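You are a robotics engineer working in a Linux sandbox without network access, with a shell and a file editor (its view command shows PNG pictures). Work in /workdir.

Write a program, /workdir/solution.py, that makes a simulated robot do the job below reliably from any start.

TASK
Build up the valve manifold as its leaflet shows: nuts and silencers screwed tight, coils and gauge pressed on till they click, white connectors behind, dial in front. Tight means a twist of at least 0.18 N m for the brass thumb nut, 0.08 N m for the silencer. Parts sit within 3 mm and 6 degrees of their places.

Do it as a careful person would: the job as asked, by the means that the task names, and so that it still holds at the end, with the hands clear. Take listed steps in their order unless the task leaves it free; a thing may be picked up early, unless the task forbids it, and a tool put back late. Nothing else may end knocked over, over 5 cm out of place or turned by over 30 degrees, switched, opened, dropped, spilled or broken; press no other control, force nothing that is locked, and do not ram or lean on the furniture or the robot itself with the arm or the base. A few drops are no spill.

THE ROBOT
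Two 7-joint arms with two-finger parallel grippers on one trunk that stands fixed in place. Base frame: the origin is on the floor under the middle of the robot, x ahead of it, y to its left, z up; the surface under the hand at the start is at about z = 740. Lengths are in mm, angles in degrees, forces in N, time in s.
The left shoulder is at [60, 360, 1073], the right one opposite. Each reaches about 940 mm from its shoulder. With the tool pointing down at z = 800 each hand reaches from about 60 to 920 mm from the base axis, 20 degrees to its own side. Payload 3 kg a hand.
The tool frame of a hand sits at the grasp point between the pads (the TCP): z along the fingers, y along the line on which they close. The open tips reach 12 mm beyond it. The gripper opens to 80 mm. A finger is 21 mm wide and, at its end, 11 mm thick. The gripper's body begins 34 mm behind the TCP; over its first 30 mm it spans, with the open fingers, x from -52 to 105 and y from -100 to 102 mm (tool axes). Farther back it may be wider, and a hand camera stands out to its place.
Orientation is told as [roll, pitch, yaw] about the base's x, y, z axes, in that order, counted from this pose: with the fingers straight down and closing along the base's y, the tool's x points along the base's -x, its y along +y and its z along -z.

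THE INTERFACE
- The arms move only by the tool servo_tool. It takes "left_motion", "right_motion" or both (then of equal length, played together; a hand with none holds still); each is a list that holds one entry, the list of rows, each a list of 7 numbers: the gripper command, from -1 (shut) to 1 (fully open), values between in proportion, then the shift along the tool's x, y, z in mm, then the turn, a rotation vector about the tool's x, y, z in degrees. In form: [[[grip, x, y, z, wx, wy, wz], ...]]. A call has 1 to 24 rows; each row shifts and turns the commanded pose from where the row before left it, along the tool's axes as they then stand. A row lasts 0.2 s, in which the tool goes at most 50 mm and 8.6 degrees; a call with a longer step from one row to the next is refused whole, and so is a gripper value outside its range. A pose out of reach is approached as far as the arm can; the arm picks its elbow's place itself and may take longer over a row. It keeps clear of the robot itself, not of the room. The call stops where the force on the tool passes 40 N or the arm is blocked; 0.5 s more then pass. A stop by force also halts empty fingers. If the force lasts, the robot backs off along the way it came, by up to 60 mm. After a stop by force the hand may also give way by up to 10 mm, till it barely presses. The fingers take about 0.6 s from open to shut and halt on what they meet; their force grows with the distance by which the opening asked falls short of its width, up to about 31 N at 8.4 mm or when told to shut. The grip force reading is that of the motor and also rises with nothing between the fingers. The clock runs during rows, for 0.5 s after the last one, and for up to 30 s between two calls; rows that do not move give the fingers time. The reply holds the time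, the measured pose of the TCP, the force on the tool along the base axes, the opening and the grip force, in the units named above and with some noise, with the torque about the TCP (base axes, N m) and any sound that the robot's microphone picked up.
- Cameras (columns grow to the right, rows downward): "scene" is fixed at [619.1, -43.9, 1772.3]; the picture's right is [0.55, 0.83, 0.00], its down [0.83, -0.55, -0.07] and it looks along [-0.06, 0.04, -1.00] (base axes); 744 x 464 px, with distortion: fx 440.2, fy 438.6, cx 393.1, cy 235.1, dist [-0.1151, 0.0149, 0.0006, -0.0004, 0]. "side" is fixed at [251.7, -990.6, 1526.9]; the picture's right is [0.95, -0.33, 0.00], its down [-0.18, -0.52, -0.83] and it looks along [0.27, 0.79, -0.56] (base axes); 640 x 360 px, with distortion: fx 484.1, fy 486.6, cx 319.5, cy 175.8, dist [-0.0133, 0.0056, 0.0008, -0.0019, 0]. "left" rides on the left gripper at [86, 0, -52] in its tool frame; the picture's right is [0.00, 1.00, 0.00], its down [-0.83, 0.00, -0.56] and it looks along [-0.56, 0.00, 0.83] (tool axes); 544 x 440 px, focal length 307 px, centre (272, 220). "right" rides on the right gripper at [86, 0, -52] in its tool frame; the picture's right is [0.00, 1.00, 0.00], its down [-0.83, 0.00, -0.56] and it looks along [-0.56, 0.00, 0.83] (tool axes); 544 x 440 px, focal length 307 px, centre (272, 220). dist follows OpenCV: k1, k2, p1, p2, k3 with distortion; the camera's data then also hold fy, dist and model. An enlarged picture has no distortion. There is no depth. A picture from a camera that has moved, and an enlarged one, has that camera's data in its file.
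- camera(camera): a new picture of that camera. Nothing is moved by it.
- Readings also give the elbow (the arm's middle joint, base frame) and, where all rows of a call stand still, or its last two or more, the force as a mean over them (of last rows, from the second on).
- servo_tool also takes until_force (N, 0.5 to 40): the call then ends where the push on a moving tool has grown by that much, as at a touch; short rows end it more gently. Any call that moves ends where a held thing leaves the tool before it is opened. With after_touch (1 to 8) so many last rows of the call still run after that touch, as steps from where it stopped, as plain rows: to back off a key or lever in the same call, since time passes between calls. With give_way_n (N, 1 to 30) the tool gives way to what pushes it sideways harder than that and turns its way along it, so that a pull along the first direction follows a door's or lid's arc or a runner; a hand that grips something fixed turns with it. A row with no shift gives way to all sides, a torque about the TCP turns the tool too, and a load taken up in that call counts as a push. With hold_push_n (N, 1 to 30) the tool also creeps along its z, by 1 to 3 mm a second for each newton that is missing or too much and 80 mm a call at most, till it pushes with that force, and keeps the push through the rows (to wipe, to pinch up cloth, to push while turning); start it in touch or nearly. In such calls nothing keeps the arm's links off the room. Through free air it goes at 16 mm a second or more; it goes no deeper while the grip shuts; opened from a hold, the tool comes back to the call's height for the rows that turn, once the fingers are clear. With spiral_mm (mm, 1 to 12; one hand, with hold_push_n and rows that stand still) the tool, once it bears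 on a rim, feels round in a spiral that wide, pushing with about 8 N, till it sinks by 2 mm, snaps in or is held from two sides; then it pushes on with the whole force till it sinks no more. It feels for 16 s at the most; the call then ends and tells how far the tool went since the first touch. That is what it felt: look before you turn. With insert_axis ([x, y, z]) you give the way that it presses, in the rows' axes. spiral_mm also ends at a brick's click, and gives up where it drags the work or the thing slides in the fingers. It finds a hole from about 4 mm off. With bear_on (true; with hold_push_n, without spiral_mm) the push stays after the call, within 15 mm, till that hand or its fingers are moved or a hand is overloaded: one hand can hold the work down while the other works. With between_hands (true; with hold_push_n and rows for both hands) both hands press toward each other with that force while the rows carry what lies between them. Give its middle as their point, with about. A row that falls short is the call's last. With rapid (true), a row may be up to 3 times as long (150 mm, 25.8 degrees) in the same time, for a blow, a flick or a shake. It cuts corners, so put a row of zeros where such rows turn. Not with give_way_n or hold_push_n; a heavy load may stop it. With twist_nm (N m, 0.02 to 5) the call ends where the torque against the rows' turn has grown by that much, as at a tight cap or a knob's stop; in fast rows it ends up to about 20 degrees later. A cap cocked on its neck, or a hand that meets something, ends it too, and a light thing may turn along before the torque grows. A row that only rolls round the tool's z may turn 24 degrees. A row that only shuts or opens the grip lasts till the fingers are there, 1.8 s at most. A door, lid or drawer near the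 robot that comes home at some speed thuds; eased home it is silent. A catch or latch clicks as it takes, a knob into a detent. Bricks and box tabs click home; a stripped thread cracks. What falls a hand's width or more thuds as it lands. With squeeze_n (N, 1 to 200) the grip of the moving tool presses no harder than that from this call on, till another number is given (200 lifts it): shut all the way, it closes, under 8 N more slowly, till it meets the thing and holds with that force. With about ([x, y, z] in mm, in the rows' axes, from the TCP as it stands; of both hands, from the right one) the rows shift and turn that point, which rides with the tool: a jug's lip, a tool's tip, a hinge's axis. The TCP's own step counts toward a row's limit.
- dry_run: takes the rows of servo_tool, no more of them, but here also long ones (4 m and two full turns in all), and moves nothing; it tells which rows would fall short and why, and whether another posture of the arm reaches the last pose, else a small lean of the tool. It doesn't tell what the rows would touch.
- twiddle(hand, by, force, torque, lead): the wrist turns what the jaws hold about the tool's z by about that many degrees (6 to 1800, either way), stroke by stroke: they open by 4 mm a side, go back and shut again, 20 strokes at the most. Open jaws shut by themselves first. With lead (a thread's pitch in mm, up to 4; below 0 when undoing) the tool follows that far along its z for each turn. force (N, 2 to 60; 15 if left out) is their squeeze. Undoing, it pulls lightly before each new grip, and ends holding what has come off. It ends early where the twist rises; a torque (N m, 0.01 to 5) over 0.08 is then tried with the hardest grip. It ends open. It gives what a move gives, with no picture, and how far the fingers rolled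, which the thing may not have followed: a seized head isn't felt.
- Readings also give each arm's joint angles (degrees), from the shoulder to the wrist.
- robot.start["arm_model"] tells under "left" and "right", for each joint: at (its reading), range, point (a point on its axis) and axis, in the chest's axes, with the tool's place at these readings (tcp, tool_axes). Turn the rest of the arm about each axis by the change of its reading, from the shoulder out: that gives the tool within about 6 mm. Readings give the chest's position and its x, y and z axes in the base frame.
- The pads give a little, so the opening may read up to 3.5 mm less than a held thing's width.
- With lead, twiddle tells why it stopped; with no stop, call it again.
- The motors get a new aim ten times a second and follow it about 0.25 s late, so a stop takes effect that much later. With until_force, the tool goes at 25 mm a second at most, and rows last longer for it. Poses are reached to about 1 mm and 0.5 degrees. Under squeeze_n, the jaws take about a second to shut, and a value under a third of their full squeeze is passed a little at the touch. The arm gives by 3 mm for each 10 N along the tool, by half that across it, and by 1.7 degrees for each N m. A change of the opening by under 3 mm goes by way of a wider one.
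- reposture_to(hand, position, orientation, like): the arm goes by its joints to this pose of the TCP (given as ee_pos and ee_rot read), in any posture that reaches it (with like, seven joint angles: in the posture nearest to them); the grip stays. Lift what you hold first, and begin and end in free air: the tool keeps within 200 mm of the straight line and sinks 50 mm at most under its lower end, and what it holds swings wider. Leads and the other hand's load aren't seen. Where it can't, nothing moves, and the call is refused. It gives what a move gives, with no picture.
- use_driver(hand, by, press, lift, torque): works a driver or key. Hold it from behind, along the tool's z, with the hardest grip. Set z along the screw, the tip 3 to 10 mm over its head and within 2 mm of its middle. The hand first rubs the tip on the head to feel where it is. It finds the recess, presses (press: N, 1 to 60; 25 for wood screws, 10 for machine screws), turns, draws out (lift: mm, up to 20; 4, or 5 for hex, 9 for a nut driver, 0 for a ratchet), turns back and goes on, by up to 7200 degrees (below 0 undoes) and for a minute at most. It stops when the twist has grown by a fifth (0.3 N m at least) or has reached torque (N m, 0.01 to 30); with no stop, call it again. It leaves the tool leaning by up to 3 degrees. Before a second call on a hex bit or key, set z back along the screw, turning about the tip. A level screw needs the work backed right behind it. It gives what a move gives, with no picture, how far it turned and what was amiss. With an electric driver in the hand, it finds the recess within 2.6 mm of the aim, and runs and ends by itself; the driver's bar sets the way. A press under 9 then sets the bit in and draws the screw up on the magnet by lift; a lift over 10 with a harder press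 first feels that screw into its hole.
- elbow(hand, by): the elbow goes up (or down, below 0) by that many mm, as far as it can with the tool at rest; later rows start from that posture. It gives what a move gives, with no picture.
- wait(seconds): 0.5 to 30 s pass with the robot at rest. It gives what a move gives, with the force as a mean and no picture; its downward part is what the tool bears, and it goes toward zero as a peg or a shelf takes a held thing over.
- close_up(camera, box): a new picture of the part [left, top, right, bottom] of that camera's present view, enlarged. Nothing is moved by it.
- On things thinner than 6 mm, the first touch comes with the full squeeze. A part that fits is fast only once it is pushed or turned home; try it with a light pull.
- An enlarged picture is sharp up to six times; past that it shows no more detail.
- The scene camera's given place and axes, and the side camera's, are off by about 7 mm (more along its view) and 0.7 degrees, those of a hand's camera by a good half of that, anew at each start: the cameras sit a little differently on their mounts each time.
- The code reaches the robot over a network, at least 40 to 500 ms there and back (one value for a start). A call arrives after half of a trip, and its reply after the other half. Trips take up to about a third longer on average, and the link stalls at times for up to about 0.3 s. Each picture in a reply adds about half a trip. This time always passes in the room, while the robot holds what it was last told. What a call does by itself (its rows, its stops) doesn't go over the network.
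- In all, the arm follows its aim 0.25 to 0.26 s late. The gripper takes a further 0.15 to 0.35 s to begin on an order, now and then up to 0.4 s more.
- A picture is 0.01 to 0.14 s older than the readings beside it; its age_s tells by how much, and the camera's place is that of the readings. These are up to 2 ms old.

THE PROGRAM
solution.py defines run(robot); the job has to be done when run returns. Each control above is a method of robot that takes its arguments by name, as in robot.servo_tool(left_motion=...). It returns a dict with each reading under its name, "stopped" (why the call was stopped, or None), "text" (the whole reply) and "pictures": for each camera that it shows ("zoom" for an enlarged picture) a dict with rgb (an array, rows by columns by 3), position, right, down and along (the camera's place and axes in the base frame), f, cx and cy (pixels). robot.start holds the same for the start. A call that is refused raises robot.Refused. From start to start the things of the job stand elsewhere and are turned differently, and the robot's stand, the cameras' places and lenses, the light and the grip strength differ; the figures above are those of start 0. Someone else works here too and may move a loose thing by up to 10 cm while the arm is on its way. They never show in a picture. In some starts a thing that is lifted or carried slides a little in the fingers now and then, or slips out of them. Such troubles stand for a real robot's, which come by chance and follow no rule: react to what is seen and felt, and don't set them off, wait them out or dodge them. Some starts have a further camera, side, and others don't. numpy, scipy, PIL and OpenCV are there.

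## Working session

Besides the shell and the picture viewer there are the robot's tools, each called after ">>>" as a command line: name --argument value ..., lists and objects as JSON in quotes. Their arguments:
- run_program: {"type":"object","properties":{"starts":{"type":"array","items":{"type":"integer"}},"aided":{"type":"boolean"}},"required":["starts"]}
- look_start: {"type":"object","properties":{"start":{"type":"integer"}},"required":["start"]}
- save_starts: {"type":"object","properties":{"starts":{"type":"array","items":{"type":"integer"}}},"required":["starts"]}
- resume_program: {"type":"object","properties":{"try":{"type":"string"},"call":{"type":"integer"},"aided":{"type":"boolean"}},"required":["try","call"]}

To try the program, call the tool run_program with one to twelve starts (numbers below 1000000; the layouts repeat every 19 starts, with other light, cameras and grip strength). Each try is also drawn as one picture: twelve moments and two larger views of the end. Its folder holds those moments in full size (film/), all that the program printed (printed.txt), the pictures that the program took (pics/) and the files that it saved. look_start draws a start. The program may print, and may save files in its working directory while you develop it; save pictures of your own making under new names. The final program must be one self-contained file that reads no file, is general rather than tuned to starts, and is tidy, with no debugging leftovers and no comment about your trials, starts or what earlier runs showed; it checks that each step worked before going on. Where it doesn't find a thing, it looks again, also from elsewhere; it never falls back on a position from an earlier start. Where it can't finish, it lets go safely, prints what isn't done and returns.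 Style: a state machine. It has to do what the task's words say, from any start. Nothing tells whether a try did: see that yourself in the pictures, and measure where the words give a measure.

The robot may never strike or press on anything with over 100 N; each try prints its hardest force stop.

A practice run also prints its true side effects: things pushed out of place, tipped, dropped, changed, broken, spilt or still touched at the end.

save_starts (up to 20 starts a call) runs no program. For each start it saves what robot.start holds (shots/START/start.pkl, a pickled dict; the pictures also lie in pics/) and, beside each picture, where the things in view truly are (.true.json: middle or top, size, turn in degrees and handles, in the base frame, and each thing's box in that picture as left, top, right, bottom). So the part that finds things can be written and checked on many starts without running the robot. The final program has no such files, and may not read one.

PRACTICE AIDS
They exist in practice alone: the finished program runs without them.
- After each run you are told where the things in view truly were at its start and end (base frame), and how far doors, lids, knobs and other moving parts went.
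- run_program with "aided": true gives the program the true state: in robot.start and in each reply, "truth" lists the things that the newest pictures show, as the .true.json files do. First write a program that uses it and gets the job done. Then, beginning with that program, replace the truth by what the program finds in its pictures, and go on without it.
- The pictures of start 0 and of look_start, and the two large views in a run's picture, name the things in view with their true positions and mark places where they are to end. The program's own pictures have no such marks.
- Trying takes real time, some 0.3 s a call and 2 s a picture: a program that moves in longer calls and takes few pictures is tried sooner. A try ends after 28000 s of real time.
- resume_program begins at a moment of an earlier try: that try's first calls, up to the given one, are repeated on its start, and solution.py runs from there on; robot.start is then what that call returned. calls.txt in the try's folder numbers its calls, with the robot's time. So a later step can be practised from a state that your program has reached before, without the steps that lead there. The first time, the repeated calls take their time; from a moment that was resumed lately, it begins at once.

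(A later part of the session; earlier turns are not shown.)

>>> run_program --starts '[0,2,3,4,6,9,16,19]' --aided true

```text
start 0: the program crashed; ended at 91 s after 45 calls; force stops 0; side effects: none; picture: runs/021_start0/film.png
truly, at the start (base frame, mm): valve gasket middle [546.0, 146.0, 744.0], turned -58.0 degrees; valve gasket middle [698.0, 265.0, 741.0], turned 84.0 degrees; valve gasket middle [566.0, 214.0, 741.0], turned 75.0 degrees; valve gasket middle [704.0, 112.0, 749.0], turned 69.0 degrees; blue valve middle [799.0, -282.0, 761.0], turned -97.0 degrees; yellow valve middle [797.0, -227.0, 761.0], turned -69.0 degrees; red valve middle [765.0, -159.0, 761.0], turned -88.0 degrees; blanking block middle [557.0, -259.0, 752.0], turned -101.0 degrees; clamp bar middle [680.0, 23.0, 744.0], turned 75.0 degrees; solenoid coil middle [675.0, -149.0, 752.0], turned -84.0 degrees; solenoid coil middle [706.0, -211.0, 752.0], turned -71.0 degrees; solenoid coil middle [726.0, -256.0, 752.0], turned -103.0 degrees; brass thumb nut middle [640.0, 200.0, 747.0], turned -79.0 degrees; silencer middle [780.0, -45.0, 773.0], turned 0.0 degrees; brass thumb nut middle [647.0, -240.0, 747.0], turned 33.0 degrees; silencer middle [780.0, -97.0, 773.0], turned 0.0 degrees
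truly, at the end (base frame, mm): valve gasket middle [546.0, 146.0, 744.0], turned -58.0 degrees; valve gasket middle [698.0, 265.0, 741.0], turned 84.0 degrees; valve gasket middle [566.0, 214.0, 741.0], turned 75.0 degrees; valve gasket middle [704.0, 112.0, 749.0], turned 69.0 degrees; blue valve middle [799.0, -282.0, 761.0], turned -97.0 degrees; yellow valve middle [797.0, -227.0, 761.0], turned -69.0 degrees; red valve middle [765.0, -159.0, 761.0], turned -88.0 degrees; blanking block middle [557.0, -259.0, 752.0], turned -101.0 degrees; clamp bar middle [680.0, 23.0, 744.0], turned 75.0 degrees; solenoid coil middle [675.0, -149.0, 752.0], turned -84.0 degrees; solenoid coil middle [706.0, -211.0, 752.0], turned -71.0 degrees; solenoid coil middle [726.0, -256.0, 752.0], turned -103.0 degrees; brass thumb nut middle [640.0, 200.0, 747.0], turned -79.0 degrees; silencer middle [780.0, -45.0, 773.0], turned 0.0 degrees; brass thumb nut middle [647.0, -240.0, 747.0], turned 33.0 degrees; silencer middle [780.0, -97.0, 773.0], turned 0.0 degrees
Traceback (most recent call last):
  File "solution.py", line 2038, in run
    h.move(P,step=10)
    ~~~~~~^^^^^^^^^^^
  File "solution.py", line 1143, in move
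    raise Trouble(f"the {self.side} hand did not get to {goal[:3, 3].round()}")
<run_path>.Trouble: the right hand did not get to [ 672. -118.  776.]

start 2: the program ran to its end; ended at 665 s after 269 calls; force stops 0; side effects: none; picture: runs/021_start2/film.png
truly, at the start (base frame, mm): valve gasket middle [669.0, -9.0, 741.0], turned -153.0 degrees; valve gasket middle [553.0, 36.0, 741.0], turned 8.0 degrees; valve gasket middle [693.0, 144.0, 746.0], turned 50.0 degrees; valve gasket middle [543.0, -144.0, 741.0], turned 10.0 degrees; blue valve middle [775.0, -282.0, 761.0], turned -2.0 degrees; yellow valve middle [783.0, -210.0, 761.0], turned 111.0 degrees; red valve middle [781.0, -156.0, 761.0], turned -89.0 degrees; blanking block middle [766.0, -351.0, 752.0], turned 62.0 degrees; clamp bar middle [719.0, 113.0, 744.0], turned 89.0 degrees; solenoid coil middle [677.0, -77.0, 752.0], turned -106.0 degrees; solenoid coil middle [688.0, -182.0, 752.0], turned -84.0 degrees; solenoid coil middle [721.0, -263.0, 752.0], turned 141.0 degrees; brass thumb nut middle [627.0, 242.0, 747.0], turned 83.0 degrees; silencer middle [780.0, -45.0, 773.0], turned 0.0 degrees; brass thumb nut middle [549.0, -233.0, 747.0], turned -6.0 degrees; silencer middle [780.0, -97.0, 773.0], turned 0.0 degrees
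truly, at the end (base frame, mm): valve gasket middle [669.0, -9.0, 741.0], turned -153.0 degrees; valve gasket middle [610.0, -15.0, 773.0], turned -90.0 degrees; valve gasket middle [610.0, 20.0, 773.0], turned -90.0 degrees; valve gasket middle [611.0, 56.0, 773.0], turned 90.0 degrees; blue valve middle [775.0, -282.0, 761.0], turned -2.0 degrees; yellow valve middle [783.0, -210.0, 761.0], turned 111.0 degrees; red valve middle [781.0, -156.0, 761.0], turned -89.0 degrees; blanking block middle [766.0, -351.0, 752.0], turned 62.0 degrees; clamp bar middle [719.0, 113.0, 744.0], turned 89.0 degrees; solenoid coil middle [677.0, -77.0, 752.0], turned -106.0 degrees; solenoid coil middle [688.0, -182.0, 752.0], turned -84.0 degrees; solenoid coil middle [721.0, -263.0, 752.0], turned 141.0 degrees; brass thumb nut middle [627.0, 242.0, 747.0], turned 83.0 degrees; silencer middle [780.0, -45.0, 773.0], turned 0.0 degrees; brass thumb nut middle [549.0, -233.0, 747.0], turned -6.0 degrees; silencer middle [780.0, -97.0, 773.0], turned 0.0 degrees
346 grasp: the fingers met something on their way down
398 grasp: the fingers met something on their way down
455 grasp: the fingers did not get round the gasket
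514 grasp: the fingers met something on their way down
566 grasp: the fingers met something on their way down
633 grasp: the fingers met something on their way down
not done: the gasket at [  0. -54.   0.] on the manifold
not done: the blue valve at [-0. 54.  2.] on the manifold
not done: the yellow valve at [ 0. 18.  2.] on the manifold
not done: the block at [ -0. -18.   2.] on the manifold
not done: the red valve at [  0. -54.   2.] on the manifold
not done: the bar at [-16.   0.  26.] on the manifold
not done: the nut at [-16.  86.  34.] on the manifold
not done: the nut at [-16. -86.  34.] on the manifold
not done: the coil at [14. 54. 26.] on the manifold
not done: the coil at [14. 18. 26.] on the manifold
not done: the coil at [ 14. -54.  26.] on the manifold
not done: the gauge at [  8. 127.   0.] on the manifold
not done: the silencer at [  12. -124.    0.] on the manifold
not done: the silencer at [  12. -170.    0.] on the manifold

start 3: the program ran to its end; ended at 1766 s after 738 calls; force stops 0; side effects: none; picture: runs/021_start3/film.png
truly, at the start (base frame, mm): valve gasket middle [721.0, 205.0, 748.0], turned 20.0 degrees; valve gasket middle [711.0, 49.0, 741.0], turned -38.0 degrees; valve gasket middle [543.0, -124.0, 741.0], turned 7.0 degrees; valve gasket middle [666.0, 80.0, 744.0], turned -151.0 degrees; blue valve middle [782.0, -268.0, 761.0], turned -61.0 degrees; yellow valve middle [785.0, -208.0, 761.0], turned -103.0 degrees; red valve middle [785.0, -156.0, 761.0], turned -90.0 degrees; blanking block middle [707.0, -32.0, 752.0], turned 20.0 degrees; clamp bar middle [709.0, 209.0, 744.0], turned 89.0 degrees; solenoid coil middle [671.0, -122.0, 752.0], turned 89.0 degrees; solenoid coil middle [714.0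, -169.0, 752.0], turned -120.0 degrees; solenoid coil middle [691.0, -263.0, 752.0], turned -104.0 degrees; brass thumb nut middle [554.0, 82.0, 747.0], turned -23.0 degrees; silencer middle [780.0, -45.0, 773.0], turned 0.0 degrees; brass thumb nut middle [611.0, -264.0, 747.0], turned 28.0 degrees; silencer middle [780.0, -97.0, 773.0], turned 0.0 degrees
truly, at the end (base frame, mm): valve gasket middle [610.0, 20.0, 773.0], turned -90.0 degrees; valve gasket middle [610.0, -15.0, 773.0], turned -90.0 degrees; valve gasket middle [610.0, 56.0, 773.0], turned 90.0 degrees; valve gasket middle [610.0, -52.0, 773.0], turned -90.0 degrees; blue valve middle [610.0, 56.0, 796.0], turned -89.0 degrees; yellow valve middle [610.0, 20.0, 796.0], turned -90.0 degrees; red valve middle [610.0, -52.0, 796.0], turned -90.0 degrees; blanking block middle [611.0, -16.0, 786.0], turned 90.0 degrees; clamp bar middle [594.0, 4.0, 817.0], turned 90.0 degrees; solenoid coil middle [671.0, -122.0, 752.0], turned 89.0 degrees; solenoid coil middle [714.0, -169.0, 752.0], turned -120.0 degrees; solenoid coil middle [691.0, -263.0, 752.0], turned -104.0 degrees; brass thumb nut middle [554.0, 82.0, 747.0], turned -23.0 degrees; silencer middle [780.0, -45.0, 773.0], turned 0.0 degrees; brass thumb nut middle [594.0, 88.0, 811.0], turned 44.0 degrees; silencer middle [780.0, -97.0, 773.0], turned 0.0 degrees
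1198 stroke: the nut does not come home
1241 carry: the nut did not come along
1302 carry: the nut did not come along
1370 carry: the nut did not come along
1448 carry: the nut did not come along
1530 carry: the nut did not come along
1620 carry: the nut did not come along
1721 carry: the nut did not come along
not done: the bar at [-16.   0.  26.] on the manifold
not done: the nut at [-16.  86.  34.] on the manifold
not done: the nut at [-16. -86.  34.] on the manifold
not done: the coil at [14. 54. 26.] on the manifold
not done: the coil at [14. 18. 26.] on the manifold
not done: the coil at [ 14. -54.  26.] on the manifold
not done: the gauge at [  8. 127.   0.] on the manifold
not done: the silencer at [  12. -124.    0.] on the manifold
not done: the silencer at [  12. -170.    0.] on the manifold

start 4: the program crashed; ended at 141 s after 65 calls; force stops 0; side effects: none; picture: runs/021_start4/film.png
truly, at the start (base frame, mm): valve gasket middle [727.0, 92.0, 748.0], turned 104.0 degrees; valve gasket middle [746.0, 164.0, 743.0], turned 179.0 degrees; valve gasket middle [685.0, 267.0, 741.0], turned -134.0 degrees; valve gasket middle [759.0, 74.0, 750.0], turned -60.0 degrees; blue valve middle [769.0, -259.0, 761.0], turned -52.0 degrees; yellow valve middle [758.0, -207.0, 761.0], turned -89.0 degrees; red valve middle [699.0, -67.0, 761.0], turned -82.0 degrees; blanking block middle [561.0, -104.0, 752.0], turned 177.0 degrees; clamp bar middle [702.0, 105.0, 744.0], turned -92.0 degrees; solenoid coil middle [687.0, -120.0, 752.0], turned -140.0 degrees; solenoid coil middle [665.0, -170.0, 752.0], turned -92.0 degrees; solenoid coil middle [708.0, -270.0, 752.0], turned -93.0 degrees; brass thumb nut middle [552.0, 146.0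, 747.0], turned 76.0 degrees; silencer middle [781.0, -53.0, 773.0], turned -2.0 degrees; brass thumb nut middle [630.0, -260.0, 747.0], turned -10.0 degrees; silencer middle [780.0, -105.0, 773.0], turned -2.0 degrees
truly, at the end (base frame, mm): valve gasket middle [727.0, 92.0, 748.0], turned 104.0 degrees; valve gasket middle [746.0, 164.0, 743.0], turned 179.0 degrees; valve gasket middle [685.0, 267.0, 741.0], turned -134.0 degrees; valve gasket middle [759.0, 74.0, 750.0], turned -60.0 degrees; blue valve middle [769.0, -259.0, 761.0], turned -52.0 degrees; yellow valve middle [758.0, -207.0, 761.0], turned -89.0 degrees; red valve middle [699.0, -67.0, 761.0], turned -82.0 degrees; blanking block middle [561.0, -104.0, 752.0], turned 177.0 degrees; clamp bar middle [702.0, 105.0, 744.0], turned -92.0 degrees; solenoid coil middle [684.0, -117.0, 752.0], turned -140.0 degrees; solenoid coil middle [665.0, -170.0, 752.0], turned -92.0 degrees; solenoid coil middle [708.0, -270.0, 752.0], turned -93.0 degrees; brass thumb nut middle [552.0, 146.0, 747.0], turned 76.0 degrees; silencer middle [781.0, -53.0, 773.0], turned -2.0 degrees; brass thumb nut middle [630.0, -260.0, 747.0], turned -10.0 degrees; silencer middle [780.0, -105.0, 773.0], turned -2.0 degrees
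Traceback (most recent call last):
  File "solution.py", line 2040, in run
    h.move(P,step=10)
    ~~~~~~^^^^^^^^^^^
  File "solution.py", line 1143, in move
    raise Trouble(f"the {self.side} hand did not get to {goal[:3, 3].round()}")
<run_path>.Trouble: the right hand did not get to [ 672. -118.  773.]

start 6: the program ran to its end; ended at 2223 s after 814 calls; force stops 0; side effects: none; picture: runs/021_start6/film.png
truly, at the start (base frame, mm): valve gasket middle [729.0, 62.0, 748.0], turned -134.0 degrees; valve gasket middle [740.0, 184.0, 741.0], turned 71.0 degrees; valve gasket middle [589.0, -62.0, 741.0], turned 132.0 degrees; valve gasket middle [742.0, -107.0, 741.0], turned -166.0 degrees; blue valve middle [828.0, -318.0, 761.0], turned -89.0 degrees; yellow valve middle [831.0, -265.0, 761.0], turned -92.0 degrees; red valve middle [835.0, -206.0, 761.0], turned -90.0 degrees; blanking block middle [626.0, 229.0, 752.0], turned -83.0 degrees; clamp bar middle [746.0, 49.0, 744.0], turned 99.0 degrees; solenoid coil middle [756.0, -190.0, 752.0], turned -70.0 degrees; solenoid coil middle [747.0, -239.0, 752.0], turned 48.0 degrees; solenoid coil middle [737.0, -328.0, 752.0], turned -108.0 degrees; brass thumb nut middle [660.0, 177.0, 747.0], turned 27.0 degrees; silencer middle [830.0, -95.0, 773.0], turned 0.0 degrees; brass thumb nut middle [632.0, -305.0, 747.0], turned -172.0 degrees; silencer middle [830.0, -147.0, 773.0], turned 0.0 degrees
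truly, at the end (base frame, mm): valve gasket middle [659.0, -102.0, 773.0], turned -90.0 degrees; valve gasket middle [660.0, 5.0, 773.0], turned 90.0 degrees; valve gasket middle [660.0, -65.0, 773.0], turned 90.0 degrees; valve gasket middle [660.0, -30.0, 773.0], turned 90.0 degrees; blue valve middle [660.0, 6.0, 796.0], turned -90.0 degrees; yellow valve middle [660.0, -30.0, 796.0], turned -90.0 degrees; red valve middle [660.0, -102.0, 796.0], turned -90.0 degrees; blanking block middle [659.0, -66.0, 786.0], turned -90.0 degrees; clamp bar middle [636.0, -46.0, 816.0], turned 85.0 degrees; solenoid coil middle [756.0, -190.0, 752.0], turned -70.0 degrees; solenoid coil middle [747.0, -239.0, 752.0], turned 48.0 degrees; solenoid coil middle [737.0, -328.0, 752.0], turned -108.0 degrees; brass thumb nut middle [644.0, 38.0, 811.0], turned -48.0 degrees; silencer middle [830.0, -95.0, 773.0], turned 0.0 degrees; brass thumb nut middle [632.0, -305.0, 747.0], turned -172.0 degrees; silencer middle [830.0, -147.0, 773.0], turned 0.0 degrees
571 grasp: the fingers did not get round the gasket
958 grasp: the fingers met something on their way down
1016 grasp: the fingers did not get round the red valve
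1076 grasp: the fingers did not get round the red valve
1141 grasp: the fingers did not get round the red valve
1209 grasp: the fingers did not get round the red valve
1454 line_up: the bar can't be lined up
1875 stroke: the nut does not come home
1939 carry: the nut did not come along
1997 carry: the nut did not come along
2062 carry: the nut did not come along
2129 carry: the nut did not come along
2190 carry: the nut did not come along
not done: the bar at [-16.  -0.  26.] on the manifold
not done: the nut at [-16.  86.  34.] on the manifold
not done: the nut at [-16. -86.  34.] on the manifold
not done: the coil at [14. 54. 26.] on the manifold
not done: the coil at [14. 18. 26.] on the manifold
not done: the coil at [ 14. -54.  26.] on the manifold
not done: the gauge at [  8. 127.   0.] on the manifold
not done: the silencer at [  12. -124.    0.] on the manifold
not done: the silencer at [  12. -170.    0.] on the manifold

start 9: the program ran to its end; ended at 878 s after 227 calls; force stops 0; side effects: none; picture: runs/021_start9/film.png
truly, at the start (base frame, mm): valve gasket middle [582.0, 134.0, 741.0], turned -89.0 degrees; valve gasket middle [714.0, 21.0, 749.0], turned -53.0 degrees; valve gasket middle [549.0, -123.0, 741.0], turned -34.0 degrees; valve gasket middle [725.0, -145.0, 741.0], turned 15.0 degrees; blue valve middle [788.0, -379.0, 761.0], turned -94.0 degrees; yellow valve middle [763.0, -318.0, 761.0], turned -105.0 degrees; red valve middle [795.0, -218.0, 761.0], turned -101.0 degrees; blanking block middle [673.0, 148.0, 752.0], turned 10.0 degrees; clamp bar middle [693.0, -52.0, 744.0], turned -97.0 degrees; solenoid coil middle [693.0, -219.0, 752.0], turned -103.0 degrees; solenoid coil middle [697.0,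 -298.0, 752.0], turned -101.0 degrees; solenoid coil middle [780.0, -266.0, 752.0], turned -68.0 degrees; brass thumb nut middle [719.0, 85.0, 747.0], turned -13.0 degrees; silencer middle [793.0, -115.0, 773.0], turned 0.0 degrees; brass thumb nut middle [642.0, -329.0, 747.0], turned 135.0 degrees; silencer middle [793.0, -167.0, 773.0], turned 0.0 degrees
truly, at the end (base frame, mm): valve gasket middle [610.0, -43.0, 773.0], turned -90.0 degrees; valve gasket middle [611.0, -115.0, 773.0], turned -90.0 degrees; valve gasket middle [549.0, -123.0, 741.0], turned -34.0 degrees; valve gasket middle [609.0, -80.0, 773.0], turned 90.0 degrees; blue valve middle [788.0, -379.0, 761.0], turned -94.0 degrees; yellow valve middle [763.0, -318.0, 761.0], turned -105.0 degrees; red valve middle [795.0, -218.0, 761.0], turned -101.0 degrees; blanking block middle [673.0, 148.0, 752.0], turned 10.0 degrees; clamp bar middle [693.0, -52.0, 744.0], turned -97.0 degrees; solenoid coil middle [693.0, -219.0, 752.0], turned -103.0 degrees; solenoid coil middle [697.0, -298.0, 752.0], turned -101.0 degrees; solenoid coil middle [780.0, -266.0, 752.0], turned -68.0 degrees; brass thumb nut middle [719.0, 85.0, 747.0], turned -13.0 degrees; silencer middle [793.0, -115.0, 773.0], turned 0.0 degrees; brass thumb nut middle [642.0, -329.0, 747.0], turned 135.0 degrees; silencer middle [793.0, -167.0, 773.0], turned 0.0 degrees
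not done: the gasket at [ -0. -54.   0.] on the manifold
not done: the blue valve at [-0. 54.  2.] on the manifold
not done: the yellow valve at [-0. 18.  2.] on the manifold
not done: the block at [ -0. -18.   2.] on the manifold
not done: the red valve at [ -0. -54.   2.] on the manifold
not done: the bar at [-16.   0.  26.] on the manifold
not done: the nut at [-16.  86.  34.] on the manifold
not done: the nut at [-16. -86.  34.] on the manifold
not done: the coil at [14. 54. 26.] on the manifold
not done: the coil at [14. 18. 26.] on the manifold
not done: the coil at [ 14. -54.  26.] on the manifold
not done: the gauge at [  8. 127.   0.] on the manifold
not done: the silencer at [  12. -124.    0.] on the manifold
not done: the silencer at [  12. -170.    0.] on the manifold

start 16: the program ran to its end; ended at 956 s after 265 calls; force stops 0; side effects: none; picture: runs/021_start16/film.png
truly, at the start (base frame, mm): valve gasket middle [697.0, 243.0, 741.0], turned 87.0 degrees; valve gasket middle [559.0, 97.0, 748.0], turned -16.0 degrees; valve gasket middle [578.0, 280.0, 741.0], turned 88.0 degrees; valve gasket middle [703.0, -80.0, 741.0], turned 100.0 degrees; blue valve middle [798.0, -267.0, 761.0], turned 34.0 degrees; yellow valve middle [797.0, -205.0, 761.0], turned -82.0 degrees; red valve middle [789.0, -161.0, 761.0], turned -86.0 degrees; blanking block middle [670.0, -7.0, 752.0], turned -148.0 degrees; clamp bar middle [544.0, -15.0, 744.0], turned 94.0 degrees; solenoid coil middle [677.0, -162.0, 752.0], turned -95.0 degrees; solenoid coil middle [677.0, -202.0, 752.0], turned -94.0 degrees; solenoid coil middle [725.0, -221.0, 752.0], turned -81.0 degrees; brass thumb nut middle [618.0, 230.0, 747.0], turned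 29.0 degrees; silencer middle [780.0, -45.0, 773.0], turned 0.0 degrees; brass thumb nut middle [623.0, -255.0, 747.0], turned -142.0 degrees; silencer middle [780.0, -97.0, 773.0], turned 0.0 degrees
truly, at the end (base frame, mm): valve gasket middle [610.0, 57.0, 773.0], turned 90.0 degrees; valve gasket middle [562.0, 88.0, 744.0], turned -9.0 degrees; valve gasket middle [611.0, 21.0, 773.0], turned -90.0 degrees; valve gasket middle [611.0, -16.0, 773.0], turned 90.0 degrees; blue valve middle [798.0, -267.0, 761.0], turned 34.0 degrees; yellow valve middle [797.0, -205.0, 761.0], turned -82.0 degrees; red valve middle [789.0, -161.0, 761.0], turned -86.0 degrees; blanking block middle [670.0, -7.0, 752.0], turned -148.0 degrees; clamp bar middle [709.0, 121.0, 744.0], turned 90.0 degrees; solenoid coil middle [677.0, -162.0, 752.0], turned -95.0 degrees; solenoid coil middle [677.0, -202.0, 752.0], turned -94.0 degrees; solenoid coil middle [725.0, -221.0, 752.0], turned -81.0 degrees; brass thumb nut middle [618.0, 230.0, 747.0], turned 29.0 degrees; silencer middle [780.0, -45.0, 773.0], turned 0.0 degrees; brass thumb nut middle [623.0, -255.0, 747.0], turned -142.0 degrees; silencer middle [780.0, -97.0, 773.0], turned 0.0 degrees
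419 grasp: the fingers missed the gasket
not done: the gasket at [ -0. -54.   0.] on the manifold
not done: the blue valve at [ 0. 54.  2.] on the manifold
not done: the yellow valve at [-0. 18.  2.] on the manifold
not done: the block at [  0. -18.   2.] on the manifold
not done: the red valve at [ -0. -54.   2.] on the manifold
not done: the bar at [-16.   0.  26.] on the manifold
not done: the nut at [-16.  86.  34.] on the manifold
not done: the nut at [-16. -86.  34.] on the manifold
not done: the coil at [14. 54. 26.] on the manifold
not done: the coil at [14. 18. 26.] on the manifold
not done: the coil at [ 14. -54.  26.] on the manifold
not done: the gauge at [  8. 127.   0.] on the manifold
not done: the silencer at [  12. -124.    0.] on the manifold
not done: the silencer at [  12. -170.    0.] on the manifold

start 19: the program ran to its end; ended at 1267 s after 624 calls; force stops 1, the hardest at 40 N; side effects: none; picture: runs/021_start19/film.png
truly, at the start (base frame, mm): valve gasket middle [546.0, 146.0, 744.0], turned -58.0 degrees; valve gasket middle [698.0, 265.0, 741.0], turned 84.0 degrees; valve gasket middle [566.0, 214.0, 741.0], turned 75.0 degrees; valve gasket middle [704.0, 112.0, 749.0], turned 69.0 degrees; blue valve middle [799.0, -282.0, 761.0], turned -97.0 degrees; yellow valve middle [797.0, -227.0, 761.0], turned -69.0 degrees; red valve middle [765.0, -159.0, 761.0], turned -88.0 degrees; blanking block middle [557.0, -259.0, 752.0], turned -101.0 degrees; clamp bar middle [680.0, 23.0, 744.0], turned 75.0 degrees; solenoid coil middle [675.0, -149.0, 752.0], turned -84.0 degrees; solenoid coil middle [706.0, -211.0, 752.0], turned -71.0 degrees; solenoid coil middle [726.0, -256.0, 752.0], turned -103.0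 degrees; brass thumb nut middle [640.0, 200.0, 747.0], turned -79.0 degrees; silencer middle [780.0, -45.0, 773.0], turned 0.0 degrees; brass thumb nut middle [647.0, -240.0, 747.0], turned 33.0 degrees; silencer middle [780.0, -97.0, 773.0], turned 0.0 degrees
truly, at the end (base frame, mm): valve gasket middle [610.0, -51.0, 773.0], turned 90.0 degrees; valve gasket middle [610.0, -16.0, 773.0], turned -90.0 degrees; valve gasket middle [609.0, 56.0, 773.0], turned 90.0 degrees; valve gasket middle [611.0, 20.0, 773.0], turned 90.0 degrees; blue valve middle [610.0, 56.0, 796.0], turned -89.0 degrees; yellow valve middle [610.0, 21.0, 796.0], turned -90.0 degrees; red valve middle [611.0, -52.0, 796.0], turned -90.0 degrees; blanking block middle [610.0, -16.0, 786.0], turned -90.0 degrees; clamp bar middle [593.0, 5.0, 819.0], turned -90.0 degrees; solenoid coil middle [675.0, -149.0, 752.0], turned -84.0 degrees; solenoid coil middle [706.0, -211.0, 752.0], turned -71.0 degrees; solenoid coil middle [726.0, -256.0, 752.0], turned -103.0 degrees; brass thumb nut middle [594.0, 88.0, 810.0], turned 10.0 degrees; silencer middle [780.0, -45.0, 773.0], turned 0.0 degrees; brass thumb nut middle [647.0, -240.0, 747.0], turned 33.0 degrees; silencer middle [780.0, -97.0, 773.0], turned 0.0 degrees
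28 calibrate: the pictures of the manifold disagree
973 stroke: the nut does not come home
1084 carry: the nut did not come along
1134 carry: the nut did not come along
1183 carry: the nut did not come along
1239 carry: the nut did not come along
not done: the nut at [-16.  86.  34.] on the manifold
not done: the nut at [-16. -86.  34.] on the manifold
not done: the coil at [14. 54. 26.] on the manifold
not done: the coil at [14. 18. 26.] on the manifold
not done: the coil at [ 14. -54.  26.] on the manifold
not done: the gauge at [  8. 127.   0.] on the manifold
not done: the silencer at [  12. -124.    0.] on the manifold
not done: the silencer at [  12. -170.    0.] on the manifold
```

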